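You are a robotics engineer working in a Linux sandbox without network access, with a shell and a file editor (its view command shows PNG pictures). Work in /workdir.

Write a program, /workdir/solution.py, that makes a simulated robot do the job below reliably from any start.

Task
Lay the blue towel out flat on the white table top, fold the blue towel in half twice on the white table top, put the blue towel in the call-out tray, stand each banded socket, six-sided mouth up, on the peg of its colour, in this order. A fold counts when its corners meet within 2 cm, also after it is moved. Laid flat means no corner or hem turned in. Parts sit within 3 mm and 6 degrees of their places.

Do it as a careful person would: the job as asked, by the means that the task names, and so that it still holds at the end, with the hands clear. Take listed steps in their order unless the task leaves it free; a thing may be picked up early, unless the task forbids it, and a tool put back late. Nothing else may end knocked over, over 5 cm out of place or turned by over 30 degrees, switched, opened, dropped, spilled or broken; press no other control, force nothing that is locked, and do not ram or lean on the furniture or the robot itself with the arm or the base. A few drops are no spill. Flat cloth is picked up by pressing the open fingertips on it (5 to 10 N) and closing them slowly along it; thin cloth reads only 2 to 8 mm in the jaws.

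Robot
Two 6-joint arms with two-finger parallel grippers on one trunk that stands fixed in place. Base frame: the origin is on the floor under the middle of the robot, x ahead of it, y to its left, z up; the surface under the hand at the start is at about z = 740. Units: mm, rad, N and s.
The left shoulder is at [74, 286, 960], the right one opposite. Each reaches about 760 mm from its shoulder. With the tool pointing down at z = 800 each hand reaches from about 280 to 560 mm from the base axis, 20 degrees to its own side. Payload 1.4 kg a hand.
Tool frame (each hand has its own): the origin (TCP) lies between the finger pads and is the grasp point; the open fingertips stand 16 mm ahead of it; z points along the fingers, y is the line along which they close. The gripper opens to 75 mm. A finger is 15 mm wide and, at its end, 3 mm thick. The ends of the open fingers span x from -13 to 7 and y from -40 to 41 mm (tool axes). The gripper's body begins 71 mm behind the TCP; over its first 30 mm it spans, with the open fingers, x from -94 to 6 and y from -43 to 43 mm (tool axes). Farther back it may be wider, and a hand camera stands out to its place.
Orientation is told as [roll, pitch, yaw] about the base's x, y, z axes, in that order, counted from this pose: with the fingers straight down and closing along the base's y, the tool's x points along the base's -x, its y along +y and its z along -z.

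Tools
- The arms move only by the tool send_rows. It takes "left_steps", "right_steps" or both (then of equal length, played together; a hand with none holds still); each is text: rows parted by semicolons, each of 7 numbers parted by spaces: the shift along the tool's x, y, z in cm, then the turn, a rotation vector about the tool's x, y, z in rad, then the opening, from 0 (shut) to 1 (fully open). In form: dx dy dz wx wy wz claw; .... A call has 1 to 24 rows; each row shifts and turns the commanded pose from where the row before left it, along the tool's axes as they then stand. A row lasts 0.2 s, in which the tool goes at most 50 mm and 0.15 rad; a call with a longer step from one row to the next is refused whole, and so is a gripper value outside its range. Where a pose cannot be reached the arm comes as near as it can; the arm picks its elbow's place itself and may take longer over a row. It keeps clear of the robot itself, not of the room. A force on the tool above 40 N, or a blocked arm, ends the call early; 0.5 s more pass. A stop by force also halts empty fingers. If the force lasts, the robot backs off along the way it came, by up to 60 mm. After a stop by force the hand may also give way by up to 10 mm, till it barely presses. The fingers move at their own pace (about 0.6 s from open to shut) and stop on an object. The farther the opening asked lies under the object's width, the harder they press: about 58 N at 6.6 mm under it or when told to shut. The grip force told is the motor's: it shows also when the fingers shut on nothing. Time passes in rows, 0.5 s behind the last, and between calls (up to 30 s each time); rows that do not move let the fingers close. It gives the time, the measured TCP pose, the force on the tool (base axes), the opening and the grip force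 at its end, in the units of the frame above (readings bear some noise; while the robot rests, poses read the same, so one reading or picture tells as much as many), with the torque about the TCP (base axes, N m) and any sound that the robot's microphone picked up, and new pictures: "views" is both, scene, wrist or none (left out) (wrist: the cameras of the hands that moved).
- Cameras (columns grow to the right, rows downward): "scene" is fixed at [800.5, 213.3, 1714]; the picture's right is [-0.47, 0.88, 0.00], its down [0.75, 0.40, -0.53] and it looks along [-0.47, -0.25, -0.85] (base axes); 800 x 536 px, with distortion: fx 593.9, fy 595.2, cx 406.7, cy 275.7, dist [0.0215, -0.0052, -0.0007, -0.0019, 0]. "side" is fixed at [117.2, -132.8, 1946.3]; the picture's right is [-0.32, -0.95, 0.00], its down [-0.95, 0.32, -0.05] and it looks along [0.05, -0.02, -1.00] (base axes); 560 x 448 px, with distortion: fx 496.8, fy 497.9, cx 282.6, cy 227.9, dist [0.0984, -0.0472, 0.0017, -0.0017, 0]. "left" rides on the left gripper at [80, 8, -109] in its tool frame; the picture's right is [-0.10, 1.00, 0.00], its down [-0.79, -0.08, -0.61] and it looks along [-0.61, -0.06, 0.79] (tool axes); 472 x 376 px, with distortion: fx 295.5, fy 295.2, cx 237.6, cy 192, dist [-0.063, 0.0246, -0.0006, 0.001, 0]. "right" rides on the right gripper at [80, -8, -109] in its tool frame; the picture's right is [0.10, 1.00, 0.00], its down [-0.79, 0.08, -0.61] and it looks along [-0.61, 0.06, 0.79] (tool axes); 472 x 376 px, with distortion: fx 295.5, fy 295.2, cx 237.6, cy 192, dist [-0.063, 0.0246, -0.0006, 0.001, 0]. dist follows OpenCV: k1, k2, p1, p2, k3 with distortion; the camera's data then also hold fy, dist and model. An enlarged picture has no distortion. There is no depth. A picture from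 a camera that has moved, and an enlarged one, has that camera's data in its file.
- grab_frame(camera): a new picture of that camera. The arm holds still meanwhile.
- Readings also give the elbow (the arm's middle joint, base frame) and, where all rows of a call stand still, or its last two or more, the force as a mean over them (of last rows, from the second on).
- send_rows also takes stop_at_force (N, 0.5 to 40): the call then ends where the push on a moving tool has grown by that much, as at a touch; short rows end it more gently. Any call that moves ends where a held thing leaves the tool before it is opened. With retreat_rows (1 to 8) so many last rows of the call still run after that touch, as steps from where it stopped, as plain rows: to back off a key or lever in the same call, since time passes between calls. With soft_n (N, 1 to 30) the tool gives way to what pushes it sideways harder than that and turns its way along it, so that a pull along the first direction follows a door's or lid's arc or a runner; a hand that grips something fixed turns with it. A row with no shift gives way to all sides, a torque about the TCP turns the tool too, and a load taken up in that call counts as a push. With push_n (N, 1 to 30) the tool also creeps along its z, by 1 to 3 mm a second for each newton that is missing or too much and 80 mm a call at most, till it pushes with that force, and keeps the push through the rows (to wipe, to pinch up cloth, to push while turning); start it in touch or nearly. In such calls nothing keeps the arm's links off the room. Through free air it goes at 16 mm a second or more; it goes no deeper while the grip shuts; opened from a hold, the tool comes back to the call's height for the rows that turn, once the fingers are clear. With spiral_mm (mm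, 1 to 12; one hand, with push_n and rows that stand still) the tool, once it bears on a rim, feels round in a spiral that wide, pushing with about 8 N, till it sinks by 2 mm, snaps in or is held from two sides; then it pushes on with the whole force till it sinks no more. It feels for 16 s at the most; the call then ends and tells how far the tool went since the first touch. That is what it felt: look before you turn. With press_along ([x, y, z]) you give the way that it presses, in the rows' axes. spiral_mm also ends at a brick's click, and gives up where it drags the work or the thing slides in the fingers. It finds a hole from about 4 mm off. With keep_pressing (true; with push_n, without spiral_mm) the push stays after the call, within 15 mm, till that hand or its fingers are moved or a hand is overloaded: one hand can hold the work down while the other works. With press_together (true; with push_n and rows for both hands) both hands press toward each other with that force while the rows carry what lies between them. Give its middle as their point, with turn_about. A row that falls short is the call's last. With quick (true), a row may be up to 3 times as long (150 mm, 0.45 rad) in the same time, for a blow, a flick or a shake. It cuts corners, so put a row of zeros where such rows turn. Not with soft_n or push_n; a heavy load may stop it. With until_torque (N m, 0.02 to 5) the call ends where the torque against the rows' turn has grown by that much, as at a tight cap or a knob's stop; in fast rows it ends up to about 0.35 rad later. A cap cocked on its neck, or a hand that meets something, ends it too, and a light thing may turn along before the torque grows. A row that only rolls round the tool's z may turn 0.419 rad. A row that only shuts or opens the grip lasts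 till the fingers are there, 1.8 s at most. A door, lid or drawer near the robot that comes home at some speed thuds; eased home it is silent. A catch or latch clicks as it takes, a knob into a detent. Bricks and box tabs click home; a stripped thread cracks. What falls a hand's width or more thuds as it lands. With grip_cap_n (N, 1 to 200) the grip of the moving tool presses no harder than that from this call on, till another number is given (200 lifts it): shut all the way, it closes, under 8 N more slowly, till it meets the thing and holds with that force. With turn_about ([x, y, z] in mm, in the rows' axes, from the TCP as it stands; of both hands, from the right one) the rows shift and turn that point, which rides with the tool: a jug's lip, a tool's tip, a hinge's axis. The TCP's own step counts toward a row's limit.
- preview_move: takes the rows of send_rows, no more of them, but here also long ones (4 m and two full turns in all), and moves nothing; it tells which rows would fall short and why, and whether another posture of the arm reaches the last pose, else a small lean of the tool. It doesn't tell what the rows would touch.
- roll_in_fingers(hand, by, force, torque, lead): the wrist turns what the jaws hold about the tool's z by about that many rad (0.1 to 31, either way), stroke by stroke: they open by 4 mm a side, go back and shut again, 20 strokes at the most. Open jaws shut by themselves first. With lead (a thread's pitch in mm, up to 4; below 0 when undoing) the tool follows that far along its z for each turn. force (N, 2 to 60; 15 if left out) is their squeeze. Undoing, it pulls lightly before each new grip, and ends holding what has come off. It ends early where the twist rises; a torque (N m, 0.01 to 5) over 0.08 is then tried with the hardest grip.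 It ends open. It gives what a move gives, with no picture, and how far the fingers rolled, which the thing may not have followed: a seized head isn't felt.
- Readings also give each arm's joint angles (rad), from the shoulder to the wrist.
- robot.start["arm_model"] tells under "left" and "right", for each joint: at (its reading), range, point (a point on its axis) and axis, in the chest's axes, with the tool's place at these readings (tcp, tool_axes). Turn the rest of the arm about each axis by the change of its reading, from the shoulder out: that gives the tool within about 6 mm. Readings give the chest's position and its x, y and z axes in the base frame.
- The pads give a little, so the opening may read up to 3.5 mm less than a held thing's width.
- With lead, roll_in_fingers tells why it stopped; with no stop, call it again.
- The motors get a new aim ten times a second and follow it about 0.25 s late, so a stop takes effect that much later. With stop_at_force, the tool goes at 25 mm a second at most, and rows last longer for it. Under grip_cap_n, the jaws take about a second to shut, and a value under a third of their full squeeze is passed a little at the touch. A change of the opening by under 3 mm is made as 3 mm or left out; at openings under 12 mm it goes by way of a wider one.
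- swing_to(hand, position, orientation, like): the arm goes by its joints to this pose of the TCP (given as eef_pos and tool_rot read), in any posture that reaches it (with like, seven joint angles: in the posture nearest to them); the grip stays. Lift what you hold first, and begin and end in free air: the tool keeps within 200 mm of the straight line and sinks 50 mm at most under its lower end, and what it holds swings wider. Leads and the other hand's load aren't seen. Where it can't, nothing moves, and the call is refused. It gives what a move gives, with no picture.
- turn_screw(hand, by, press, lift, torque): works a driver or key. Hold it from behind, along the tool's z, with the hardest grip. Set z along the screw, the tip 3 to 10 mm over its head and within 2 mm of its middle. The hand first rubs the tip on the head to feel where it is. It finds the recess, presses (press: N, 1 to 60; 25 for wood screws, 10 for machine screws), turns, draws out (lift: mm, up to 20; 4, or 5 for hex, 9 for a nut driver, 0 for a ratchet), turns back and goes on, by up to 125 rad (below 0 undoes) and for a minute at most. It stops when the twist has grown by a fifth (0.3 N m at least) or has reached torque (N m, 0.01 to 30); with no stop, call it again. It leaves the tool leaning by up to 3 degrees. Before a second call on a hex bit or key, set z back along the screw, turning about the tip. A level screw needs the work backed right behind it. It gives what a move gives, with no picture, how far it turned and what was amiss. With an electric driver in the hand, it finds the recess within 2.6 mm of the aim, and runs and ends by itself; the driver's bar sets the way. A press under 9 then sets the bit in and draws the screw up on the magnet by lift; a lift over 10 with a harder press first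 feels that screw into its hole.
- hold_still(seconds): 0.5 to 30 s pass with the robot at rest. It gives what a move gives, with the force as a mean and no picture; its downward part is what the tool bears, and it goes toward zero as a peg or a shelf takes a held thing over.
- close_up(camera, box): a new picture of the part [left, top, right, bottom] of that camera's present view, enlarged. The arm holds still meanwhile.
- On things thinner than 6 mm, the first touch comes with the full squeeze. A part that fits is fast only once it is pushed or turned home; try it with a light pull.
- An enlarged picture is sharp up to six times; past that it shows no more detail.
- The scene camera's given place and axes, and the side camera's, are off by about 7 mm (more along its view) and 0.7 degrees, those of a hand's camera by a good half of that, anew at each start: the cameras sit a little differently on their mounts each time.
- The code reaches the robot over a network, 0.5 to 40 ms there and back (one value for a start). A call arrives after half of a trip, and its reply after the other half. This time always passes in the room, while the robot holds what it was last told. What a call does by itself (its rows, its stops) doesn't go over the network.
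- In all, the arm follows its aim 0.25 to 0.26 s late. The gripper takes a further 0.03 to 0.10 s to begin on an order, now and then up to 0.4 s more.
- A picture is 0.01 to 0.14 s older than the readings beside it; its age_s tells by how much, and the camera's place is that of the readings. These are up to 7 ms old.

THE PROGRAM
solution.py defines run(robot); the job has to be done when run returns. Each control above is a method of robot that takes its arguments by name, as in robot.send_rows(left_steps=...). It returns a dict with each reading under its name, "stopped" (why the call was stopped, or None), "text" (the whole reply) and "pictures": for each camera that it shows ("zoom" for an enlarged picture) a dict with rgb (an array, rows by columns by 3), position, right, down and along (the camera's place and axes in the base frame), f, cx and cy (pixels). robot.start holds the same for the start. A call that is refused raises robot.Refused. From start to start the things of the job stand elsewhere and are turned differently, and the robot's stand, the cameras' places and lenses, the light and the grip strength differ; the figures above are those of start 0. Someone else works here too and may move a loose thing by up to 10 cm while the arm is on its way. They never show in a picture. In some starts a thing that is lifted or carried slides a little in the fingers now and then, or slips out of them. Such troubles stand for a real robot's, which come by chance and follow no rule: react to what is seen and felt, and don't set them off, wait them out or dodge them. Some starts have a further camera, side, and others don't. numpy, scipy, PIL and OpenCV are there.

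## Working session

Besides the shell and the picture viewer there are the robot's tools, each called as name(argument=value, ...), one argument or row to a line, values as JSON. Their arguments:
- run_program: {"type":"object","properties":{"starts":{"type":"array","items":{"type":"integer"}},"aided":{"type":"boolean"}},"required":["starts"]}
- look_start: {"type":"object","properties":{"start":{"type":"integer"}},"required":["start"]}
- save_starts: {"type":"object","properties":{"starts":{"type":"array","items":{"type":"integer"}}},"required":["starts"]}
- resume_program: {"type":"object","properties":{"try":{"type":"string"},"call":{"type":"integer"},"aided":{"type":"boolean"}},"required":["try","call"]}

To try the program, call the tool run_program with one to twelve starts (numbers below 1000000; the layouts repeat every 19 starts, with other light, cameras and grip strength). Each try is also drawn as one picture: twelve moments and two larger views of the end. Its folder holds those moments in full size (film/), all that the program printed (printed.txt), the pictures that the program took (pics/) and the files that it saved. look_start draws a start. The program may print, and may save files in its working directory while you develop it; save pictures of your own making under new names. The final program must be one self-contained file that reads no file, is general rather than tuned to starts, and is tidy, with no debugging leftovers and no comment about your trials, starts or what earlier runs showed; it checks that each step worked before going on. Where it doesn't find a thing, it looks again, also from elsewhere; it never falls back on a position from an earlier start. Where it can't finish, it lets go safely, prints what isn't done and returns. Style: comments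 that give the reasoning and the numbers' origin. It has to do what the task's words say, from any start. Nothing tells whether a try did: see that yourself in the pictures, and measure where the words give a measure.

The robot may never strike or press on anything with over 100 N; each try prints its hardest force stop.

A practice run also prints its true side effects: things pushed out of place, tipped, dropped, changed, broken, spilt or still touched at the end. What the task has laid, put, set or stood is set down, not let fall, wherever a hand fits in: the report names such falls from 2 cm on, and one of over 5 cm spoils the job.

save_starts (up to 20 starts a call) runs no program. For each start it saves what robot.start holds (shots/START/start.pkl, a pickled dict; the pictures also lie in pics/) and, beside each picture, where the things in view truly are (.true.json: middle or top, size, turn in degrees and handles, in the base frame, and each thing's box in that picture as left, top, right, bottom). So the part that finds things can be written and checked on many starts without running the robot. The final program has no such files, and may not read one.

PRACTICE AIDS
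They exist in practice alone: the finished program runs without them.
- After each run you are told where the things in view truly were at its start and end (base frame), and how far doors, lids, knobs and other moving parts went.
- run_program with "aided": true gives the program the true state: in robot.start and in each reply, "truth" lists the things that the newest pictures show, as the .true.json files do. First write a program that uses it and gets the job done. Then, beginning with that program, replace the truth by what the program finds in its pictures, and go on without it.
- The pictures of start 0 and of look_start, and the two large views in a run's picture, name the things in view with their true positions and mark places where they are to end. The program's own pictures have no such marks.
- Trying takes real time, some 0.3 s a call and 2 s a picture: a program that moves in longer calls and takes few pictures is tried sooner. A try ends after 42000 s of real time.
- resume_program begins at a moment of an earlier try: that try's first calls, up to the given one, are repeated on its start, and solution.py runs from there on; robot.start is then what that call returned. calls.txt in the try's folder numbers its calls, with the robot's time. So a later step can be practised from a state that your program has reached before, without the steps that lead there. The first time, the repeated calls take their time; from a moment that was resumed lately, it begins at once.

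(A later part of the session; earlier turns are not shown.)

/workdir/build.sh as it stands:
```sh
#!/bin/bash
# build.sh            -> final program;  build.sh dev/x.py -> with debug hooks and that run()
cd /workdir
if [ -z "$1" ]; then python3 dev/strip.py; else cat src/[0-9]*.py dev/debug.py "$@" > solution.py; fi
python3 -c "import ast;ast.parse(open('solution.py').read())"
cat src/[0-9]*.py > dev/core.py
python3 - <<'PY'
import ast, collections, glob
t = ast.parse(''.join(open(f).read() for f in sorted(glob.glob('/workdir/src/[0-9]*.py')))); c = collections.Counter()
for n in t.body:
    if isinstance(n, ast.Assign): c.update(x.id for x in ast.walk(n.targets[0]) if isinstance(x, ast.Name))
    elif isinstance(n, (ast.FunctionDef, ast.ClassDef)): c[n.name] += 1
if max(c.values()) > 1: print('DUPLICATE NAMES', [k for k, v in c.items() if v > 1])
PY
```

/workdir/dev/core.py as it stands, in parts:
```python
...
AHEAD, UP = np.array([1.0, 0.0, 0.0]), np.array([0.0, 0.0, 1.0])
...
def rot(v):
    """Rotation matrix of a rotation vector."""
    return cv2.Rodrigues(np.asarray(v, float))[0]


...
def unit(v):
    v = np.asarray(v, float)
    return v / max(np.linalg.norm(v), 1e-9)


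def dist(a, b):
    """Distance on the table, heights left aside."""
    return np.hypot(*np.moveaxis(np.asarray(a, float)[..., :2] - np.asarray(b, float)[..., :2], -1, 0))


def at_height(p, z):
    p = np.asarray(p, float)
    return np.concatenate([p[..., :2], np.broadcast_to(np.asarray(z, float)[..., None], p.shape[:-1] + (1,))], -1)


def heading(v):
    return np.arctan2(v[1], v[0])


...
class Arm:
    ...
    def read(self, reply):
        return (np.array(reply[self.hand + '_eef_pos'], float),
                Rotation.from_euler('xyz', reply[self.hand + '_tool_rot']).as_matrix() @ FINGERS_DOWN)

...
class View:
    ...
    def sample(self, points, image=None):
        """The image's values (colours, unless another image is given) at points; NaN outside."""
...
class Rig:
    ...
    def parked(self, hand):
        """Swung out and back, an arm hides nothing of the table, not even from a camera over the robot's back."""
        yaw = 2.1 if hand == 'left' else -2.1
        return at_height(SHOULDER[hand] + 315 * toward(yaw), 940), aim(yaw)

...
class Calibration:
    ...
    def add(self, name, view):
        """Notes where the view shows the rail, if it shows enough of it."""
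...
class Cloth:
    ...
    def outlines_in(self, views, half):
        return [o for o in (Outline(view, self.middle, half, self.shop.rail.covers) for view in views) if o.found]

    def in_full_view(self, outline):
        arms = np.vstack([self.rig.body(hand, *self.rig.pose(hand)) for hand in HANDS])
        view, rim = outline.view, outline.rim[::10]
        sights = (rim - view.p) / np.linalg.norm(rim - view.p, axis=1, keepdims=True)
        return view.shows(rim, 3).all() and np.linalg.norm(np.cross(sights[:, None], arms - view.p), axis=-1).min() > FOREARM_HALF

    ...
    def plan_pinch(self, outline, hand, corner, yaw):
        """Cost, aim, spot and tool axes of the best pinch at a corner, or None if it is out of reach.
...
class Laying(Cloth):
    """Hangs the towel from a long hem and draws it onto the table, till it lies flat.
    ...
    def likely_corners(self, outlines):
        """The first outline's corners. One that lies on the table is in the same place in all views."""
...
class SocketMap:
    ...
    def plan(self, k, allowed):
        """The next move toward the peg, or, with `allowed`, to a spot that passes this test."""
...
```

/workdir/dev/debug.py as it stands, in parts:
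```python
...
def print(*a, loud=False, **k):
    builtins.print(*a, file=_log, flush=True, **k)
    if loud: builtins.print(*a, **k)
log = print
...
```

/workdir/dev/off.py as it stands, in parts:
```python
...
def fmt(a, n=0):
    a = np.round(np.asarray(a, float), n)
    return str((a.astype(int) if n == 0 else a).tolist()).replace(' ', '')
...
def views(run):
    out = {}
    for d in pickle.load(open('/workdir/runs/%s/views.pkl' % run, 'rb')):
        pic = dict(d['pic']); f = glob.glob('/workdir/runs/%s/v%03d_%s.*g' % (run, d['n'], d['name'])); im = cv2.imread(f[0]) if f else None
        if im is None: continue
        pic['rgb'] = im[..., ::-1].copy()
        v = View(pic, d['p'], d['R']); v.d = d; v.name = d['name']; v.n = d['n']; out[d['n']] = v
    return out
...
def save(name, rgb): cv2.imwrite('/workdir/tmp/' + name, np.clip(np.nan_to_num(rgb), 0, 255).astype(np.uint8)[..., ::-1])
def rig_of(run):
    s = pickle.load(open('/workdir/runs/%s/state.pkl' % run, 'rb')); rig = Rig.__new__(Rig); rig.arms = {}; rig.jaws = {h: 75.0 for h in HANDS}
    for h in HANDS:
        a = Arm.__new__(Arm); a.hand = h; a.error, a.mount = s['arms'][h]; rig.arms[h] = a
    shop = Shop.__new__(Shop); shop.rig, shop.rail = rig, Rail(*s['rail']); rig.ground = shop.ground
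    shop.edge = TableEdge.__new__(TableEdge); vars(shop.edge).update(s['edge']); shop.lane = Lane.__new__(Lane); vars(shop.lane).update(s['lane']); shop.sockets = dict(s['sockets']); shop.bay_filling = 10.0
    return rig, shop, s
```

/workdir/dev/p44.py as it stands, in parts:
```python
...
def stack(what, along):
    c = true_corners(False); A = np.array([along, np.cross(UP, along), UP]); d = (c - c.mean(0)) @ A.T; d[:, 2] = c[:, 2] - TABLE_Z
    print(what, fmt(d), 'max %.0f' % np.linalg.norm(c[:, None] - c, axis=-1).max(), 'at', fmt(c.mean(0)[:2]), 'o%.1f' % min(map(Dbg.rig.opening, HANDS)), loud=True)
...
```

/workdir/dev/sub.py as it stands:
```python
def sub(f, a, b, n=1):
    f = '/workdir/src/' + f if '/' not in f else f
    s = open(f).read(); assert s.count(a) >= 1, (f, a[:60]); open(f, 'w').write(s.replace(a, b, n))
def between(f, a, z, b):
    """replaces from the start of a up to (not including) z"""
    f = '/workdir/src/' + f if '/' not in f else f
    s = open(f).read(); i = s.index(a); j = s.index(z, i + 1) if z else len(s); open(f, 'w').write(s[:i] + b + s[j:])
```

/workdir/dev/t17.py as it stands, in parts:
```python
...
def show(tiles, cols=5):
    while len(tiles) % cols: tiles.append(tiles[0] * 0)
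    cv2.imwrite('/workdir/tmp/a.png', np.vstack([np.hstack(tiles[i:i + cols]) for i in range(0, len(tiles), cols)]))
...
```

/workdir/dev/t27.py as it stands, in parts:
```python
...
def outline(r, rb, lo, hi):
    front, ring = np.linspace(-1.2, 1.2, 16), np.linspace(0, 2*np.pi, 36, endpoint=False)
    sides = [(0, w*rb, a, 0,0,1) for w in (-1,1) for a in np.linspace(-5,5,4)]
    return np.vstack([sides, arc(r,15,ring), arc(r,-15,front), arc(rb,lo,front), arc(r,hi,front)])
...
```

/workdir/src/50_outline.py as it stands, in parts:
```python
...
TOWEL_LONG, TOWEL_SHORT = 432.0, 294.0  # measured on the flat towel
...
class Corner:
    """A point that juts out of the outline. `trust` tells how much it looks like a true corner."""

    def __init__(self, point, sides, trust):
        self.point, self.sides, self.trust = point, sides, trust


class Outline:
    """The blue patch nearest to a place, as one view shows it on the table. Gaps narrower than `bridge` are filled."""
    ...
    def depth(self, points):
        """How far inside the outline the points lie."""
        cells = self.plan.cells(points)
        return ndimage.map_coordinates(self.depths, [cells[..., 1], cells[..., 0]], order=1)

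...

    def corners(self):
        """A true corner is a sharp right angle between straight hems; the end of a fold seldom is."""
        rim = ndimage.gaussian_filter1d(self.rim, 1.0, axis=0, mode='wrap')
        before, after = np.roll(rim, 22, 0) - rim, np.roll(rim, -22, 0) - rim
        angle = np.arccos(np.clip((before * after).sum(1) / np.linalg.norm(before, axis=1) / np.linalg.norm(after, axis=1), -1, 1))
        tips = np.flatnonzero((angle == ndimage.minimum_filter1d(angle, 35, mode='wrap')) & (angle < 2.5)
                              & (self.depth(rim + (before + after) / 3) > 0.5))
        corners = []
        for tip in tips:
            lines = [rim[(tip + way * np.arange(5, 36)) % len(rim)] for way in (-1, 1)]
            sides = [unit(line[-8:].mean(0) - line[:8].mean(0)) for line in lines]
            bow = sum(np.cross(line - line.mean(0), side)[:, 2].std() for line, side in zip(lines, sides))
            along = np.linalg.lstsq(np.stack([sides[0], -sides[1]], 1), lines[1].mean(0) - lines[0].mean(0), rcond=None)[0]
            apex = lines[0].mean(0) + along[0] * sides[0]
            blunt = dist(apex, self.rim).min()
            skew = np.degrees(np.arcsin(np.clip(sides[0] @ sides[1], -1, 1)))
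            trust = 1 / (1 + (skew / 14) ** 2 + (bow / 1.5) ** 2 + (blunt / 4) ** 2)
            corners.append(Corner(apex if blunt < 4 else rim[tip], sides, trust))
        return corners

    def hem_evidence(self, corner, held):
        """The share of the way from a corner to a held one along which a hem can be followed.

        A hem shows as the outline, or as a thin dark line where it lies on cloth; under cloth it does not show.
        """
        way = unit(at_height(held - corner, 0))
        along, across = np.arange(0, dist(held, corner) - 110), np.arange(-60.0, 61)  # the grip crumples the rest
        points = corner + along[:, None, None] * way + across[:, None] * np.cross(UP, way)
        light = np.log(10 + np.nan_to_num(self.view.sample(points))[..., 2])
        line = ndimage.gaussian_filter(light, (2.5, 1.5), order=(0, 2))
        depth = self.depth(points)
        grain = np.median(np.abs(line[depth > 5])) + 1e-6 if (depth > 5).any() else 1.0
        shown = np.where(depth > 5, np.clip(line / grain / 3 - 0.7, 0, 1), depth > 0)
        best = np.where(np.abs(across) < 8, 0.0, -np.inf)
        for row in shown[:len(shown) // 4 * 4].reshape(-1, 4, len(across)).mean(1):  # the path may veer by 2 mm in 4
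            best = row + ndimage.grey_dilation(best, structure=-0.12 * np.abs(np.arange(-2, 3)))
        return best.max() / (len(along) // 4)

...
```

View /workdir/tmp/a.png

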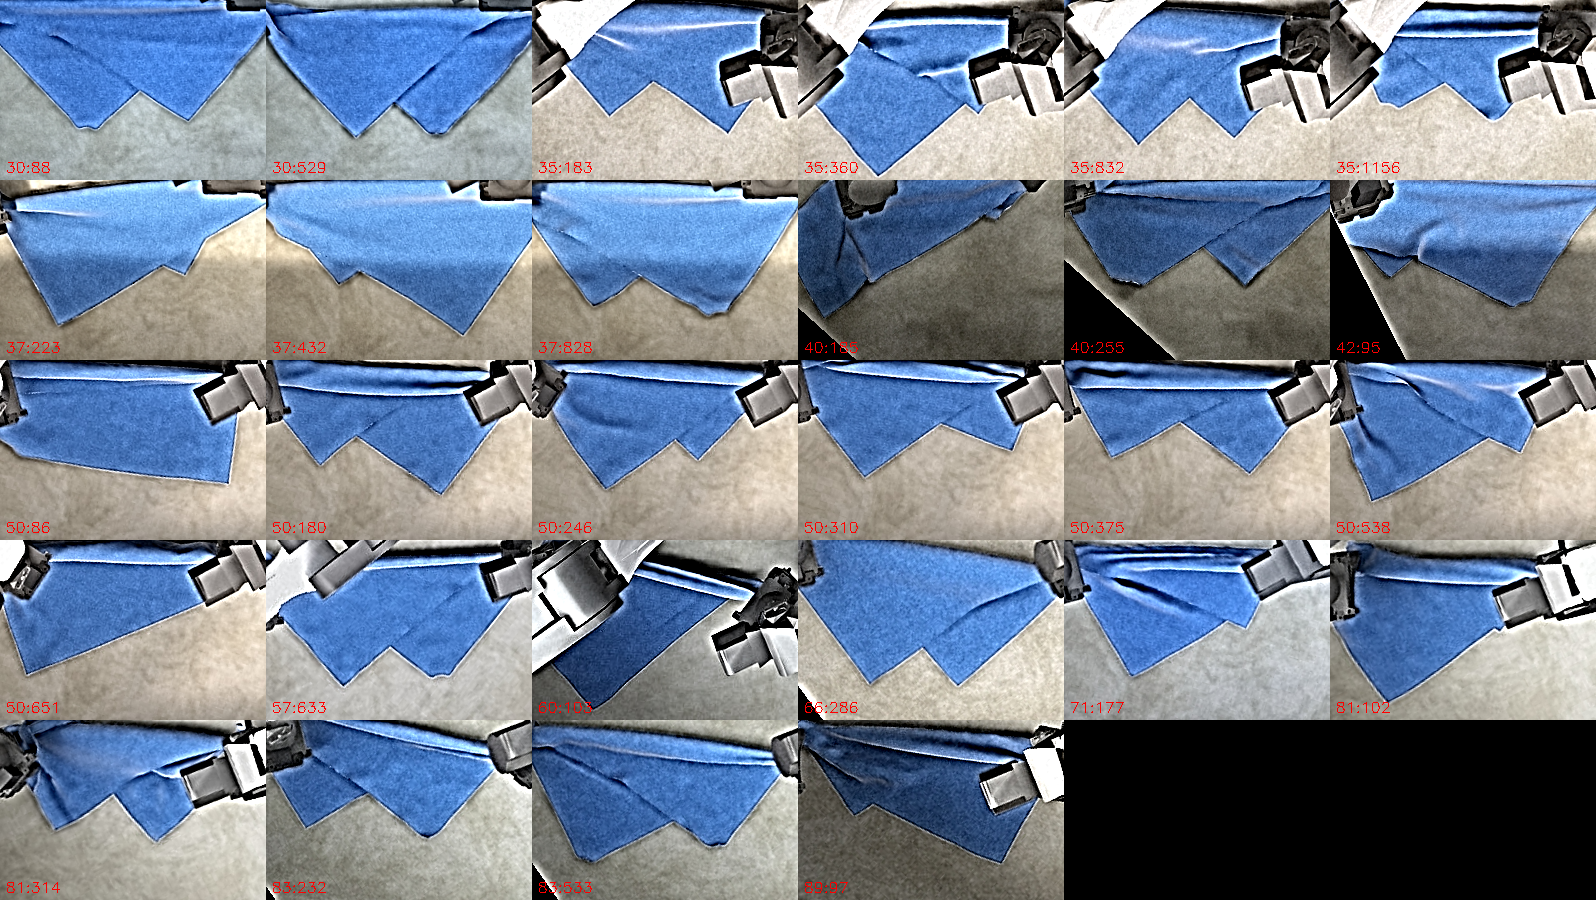

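```bash
cd /workdir/dev; cp -r ../src ../tmp/src_131; python3 - <<'EOF'
from sub import *
sub('50_outline.py', '''    def corners(self):
        """A true corner is a sharp right angle between straight hems; the end of a fold seldom is."""''', '''    def corners(self, jutting=True):
        """The points that jut out, or else the notches. A true corner is a sharp right angle between
        straight hems; the end of a fold seldom is."""''')
sub('50_outline.py', "& (self.depth(rim + (before + after) / 3) > 0.5))", "& ((self.depth(rim + (before + after) / 3) > 0.5) == jutting))")
sub('50_outline.py', '''    """A point that juts out of the outline. `trust` tells how much it looks like a true corner."""''', '''    """A bend of the outline, with the ways that its sides run. `trust` tells how much it looks like a true corner."""''')
between('50_outline.py', "    def hem_evidence(self, corner, held):", "        depth = self.depth(points)\n        grain", '''    def dark_lines(self, start, way, along, across):
        """A strip of points, and how much each looks like a thin dark line that runs along the strip."""
        points = start + along[:, None, None] * way + across[:, None] * np.cross(UP, way)
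        light = np.log(10 + np.nan_to_num(self.view.sample(points))[..., 2])
        return points, ndimage.gaussian_filter(light, (2.5, 1.5), order=(0, 2))

    def runs_under(self, corner, held):
        """Whether the hem from a corner toward a held one passes under another. Where two hems cross,
        the outline has a notch, from which only the upper one runs on as a line."""
        def strength(notch, way):
            strips = (self.dark_lines(notch, rot(turn * UP) @ way, np.arange(10.0, 70), np.arange(-12.0, 13))[1] for turn in np.arange(-0.2, 0.21, 0.025))
            return max(strip[:, 8:-8].mean(0).max() for strip in strips)

        for notch in self.corners(jutting=False):
            back = unit(corner - notch.point)
            other, own = sorted(notch.sides, key=lambda side: side @ back)
            if own @ back > 0.95 and back @ unit(at_height(corner - held, 0)) > 0.9 and dist(notch.point, held) > 110:
                log('notch', fmt(notch.point), '%.4f %.4f' % (strength(notch.point, -own), strength(notch.point, -other)))
                return strength(notch.point, -other) > strength(notch.point, -own)
        return False

    def hem_evidence(self, corner, held):
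        """The share of the way from a corner to a held one along which a hem can be followed.

        A hem shows as the outline, or as a thin dark line where it lies on cloth; under cloth it does not show.
        """
        along, across = np.arange(0, dist(held, corner) - 110), np.arange(-60.0, 61)  # the grip crumples the rest
        points, line = self.dark_lines(corner, unit(at_height(held - corner, 0)), along, across)
''')
EOF
sed -n '/def hem_evidence/,/return best.max/p' ../src/50_outline.py | tail -12; cd ..; ./build.sh dev/p47.py; cd dev
cat > r8.py <<'EOF'
from off import *
top = '30:529 35:832 40:255 50:180 50:246 50:310 50:375 57:633 66:286 81:314 37:223 50:651 81:102 60:103 40:185 50:86'.split()
for run, n, vs, rail in pickle.load(open('../tmp/diag.pkl', 'rb')):
    name = '%s:%d' % (run[9:], n); print(name, 'B' if name in top else 'under', end=' ')
    for v in vs:
        held, other = v.d['poses']['left'][0], v.d['poses']['right'][0]; o = Outline(v, (held + other) / 2 + [100, 0, 0], 440, rail.covers)
        core.log = lambda *a: print(a[2], end=' ')
        for c in o.corners() if o.found else []:
            if 0.75 < np.linalg.norm(c.point - held) / TOWEL_LONG < 1.03 and dist(c.point, other) > 150:
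                print('|', v.name[:2], '%.2f' % o.hem_evidence(c.point, held), end=' '); print('U' if o.runs_under(c.point, held) else 'b', end=' ')
    print()
EOF
python3 r8.py
```

```text
        A hem shows as the outline, or as a thin dark line where it lies on cloth; under cloth it does not show.
        """
        along, across = np.arange(0, dist(held, corner) - 110), np.arange(-60.0, 61)  # the grip crumples the rest
        points, line = self.dark_lines(corner, unit(at_height(held - corner, 0)), along, across)
        depth = self.depth(points)
        grain = np.median(np.abs(line[depth > 5])) + 1e-6 if (depth > 5).any() else 1.0
        shown = np.where(depth > 5, np.clip(line / grain / 3 - 0.7, 0, 1), depth > 0)
        best = np.where(np.abs(across) < 8, 0.0, -np.inf)
        for row in shown[:len(shown) // 4 * 4].reshape(-1, 4, len(across)).mean(1):  # the path may veer by 2 mm in 4
            best = row + ndimage.grey_dilation(best, structure=-0.12 * np.abs(np.arange(-2, 3)))
        return best.max() / (len(along) // 4)
30:88 under | sc 0.44 0.0001 0.0027 U | sc 0.48 0.0001 0.0027 U | si 0.44 0.0007 0.0034 U | si 0.49 0.0007 0.0034 U 
30:529 B | sc 0.92 0.0276 0.0007 b | si 0.75 0.0165 0.0006 b 
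35:183 under | sc 0.31 -0.0000 0.0014 U | si 0.58 0.0010 0.0014 U 
35:360 under | sc 0.87 0.0002 0.0010 U | si 0.70 0.0006 0.0010 U 
35:832 B | sc 0.89 0.0484 0.0004 b | si 0.63 0.0026 0.0006 b | si 0.44 b 
35:1156 under | sc 0.47 0.0002 0.0039 U | sc 0.44 0.0002 0.0039 U | si 0.63 0.0007 0.0046 U | si 0.62 0.0007 0.0046 U 
37:223 B | sc 0.99 0.0247 0.0007 b | si 0.84 0.0011 0.0005 b 
37:432 under | sc 0.28 0.0007 0.0027 U | si 0.19 0.0005 0.0014 U 
37:828 under | sc 0.38 0.0005 0.0020 U | si 0.35 0.0008 0.0023 U 
40:185 B | sc 0.96 0.0069 0.0114 U 
40:255 B | sc 0.83 0.0070 0.0010 b | sc 0.79 0.0070 0.0010 b 
42:95 under | sc 0.22 0.0016 0.0013 b 
50:86 B | sc 0.66 0.0008 0.0012 U 
50:180 B | si 0.74 0.0078 0.0006 b 
50:246 B | si 0.68 0.0020 0.0002 b 
50:310 B | si 0.75 0.0043 0.0009 b 
50:375 B | si 0.79 0.0053 0.0014 b 
50:538 under | si 0.75 0.0004 0.0054 U 
50:651 B | si 0.94 b 
57:633 B | sc 0.95 0.0180 0.0003 b | si 0.59 0.0033 0.0005 b 
60:103 B | sc 0.98 b | si 0.99 b | si 0.64 0.0038 0.0010 b 
66:286 B | sc 0.84 0.0266 0.0007 b | si 0.81 0.0040 0.0008 b 
71:177 under | sc 0.83 0.0009 0.0127 U | si 0.78 0.0039 0.0042 U 
81:102 B | sc 0.97 b | si 0.82 b 
81:314 B | sc 0.87 0.0237 0.0019 b | si 0.85 0.0093 0.0003 b 
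83:232 under | sc 0.49 0.0003 0.0063 U | si 0.49 0.0003 0.0120 U 
83:533 under | sc 0.59 -0.0001 0.0032 U | si 0.58 0.0004 0.0078 U | si 0.58 0.0004 0.0078 U 
89:97 under | sc 0.36 0.0009 0.0086 U | si 0.37 0.0018 0.0015 b 
```

```bash
cd /workdir/dev; cat > r9.py <<'EOF'
"""corner candidates before each A-round"""
from off import *
import re
data = []
for d in sorted(glob.glob('/workdir/runs/131_start*') + glob.glob('/workdir/runs/124_start3[057]')):
    run = d.split('/')[-1]
    if run[9:] in ('40', '42', '47'): continue
    L = open(d + '/log.txt').read().split('\n'); V = views(run); rig, shop, st = rig_of(run); done = set()
    rig.pose = lambda h: rig.parked(h); t = Laying(shop)
    for l in L:
        if l.startswith('survey at'): n = int(l.split()[2])
        if l.startswith('lowest') and n not in done:
            done.add(n); vs = [V[j] for j in (n, n - 1) if j in V and V[j].name in ('scene', 'side')]
            if not vs: continue
            c = vs[0].d['corners']; t.middle = at_height(c.mean(0), 742); O = [o for o in t.outlines_in(vs, 440) if t.in_full_view(o)]
            if not O: continue
            o = O[0]; P = o.plan.points(); slope = ndimage.gaussian_gradient_magnitude(np.log(10 + np.nan_to_num(o.view.sample(P))[..., 2]), 1.5); rows = []
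            for k in t.likely_corners(O):
                g = t.plan_pinch(o, 'right', k.point, heading(k.point - o.middle) + np.pi / 2)
                if g: rows.append(dict(p=k.point, trust=k.trust, far=dist(k.point, o.middle), cost=g[0], spot=g[2], off=dist(c, k.point).min(), z=c[dist(c, k.point).argmin(), 2], rough=np.percentile(slope[(o.depths > 7) & (dist(P, g[2]) < 45)], 97)))
            y, x = np.meshgrid(np.arange(-133, 133) * 2.1, np.arange(-80, 80) * 2.1)
            data.append((run[9:] + ':%d' % n, rows, np.nan_to_num(o.view.sample(o.middle + np.stack([x, y, 0 * x], -1))).astype(np.uint8), o.middle))
pickle.dump(data, open('../tmp/any.pkl', 'wb')); print(len(data))
EOF
time python3 r9.py
cat > r10.py <<'EOF'
from off import *
out = []
for name, rows, im, m in pickle.load(open('../tmp/any.pkl', 'rb')):
    if not rows: continue
    old = max(rows, key=lambda r: r['trust'] + r['far'] / 300 - r['cost'] / 200); new = max(rows, key=lambda r: eval(sys.argv[1]))
    px = lambda p: (int((p[1] - m[1]) / 2.1 + 133), int((p[0] - m[0]) / 2.1 + 80)); im = im.copy()
    cv2.circle(im, px(old['spot']), 4, (255, 0, 0), 1); cv2.circle(im, px(new['spot']), 11, (255, 255, 0), 1); cv2.line(im, px(new['spot']), px(new['p']), (255, 255, 0))
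    cv2.putText(im, '%s t%.1f r%.0f off%.0f' % (name, new['trust'], 1000 * new['rough'], new['off']), (3, 154), 0, .42, (200, 0, 0), 1); out.append(im)
while len(out) % 6: out.append(out[0] * 0)
save('a.png', np.vstack([np.hstack(out[k:k + 6]) for k in range(0, len(out), 6)]))
EOF
python3 r10.py "r['trust'] + r['far'] / 600 - r['cost'] / 200 - min(r['rough'], .05) * 12"
```

```text
61
real	0m56.350s
user	0m56.265s
sys	0m0.676s
```

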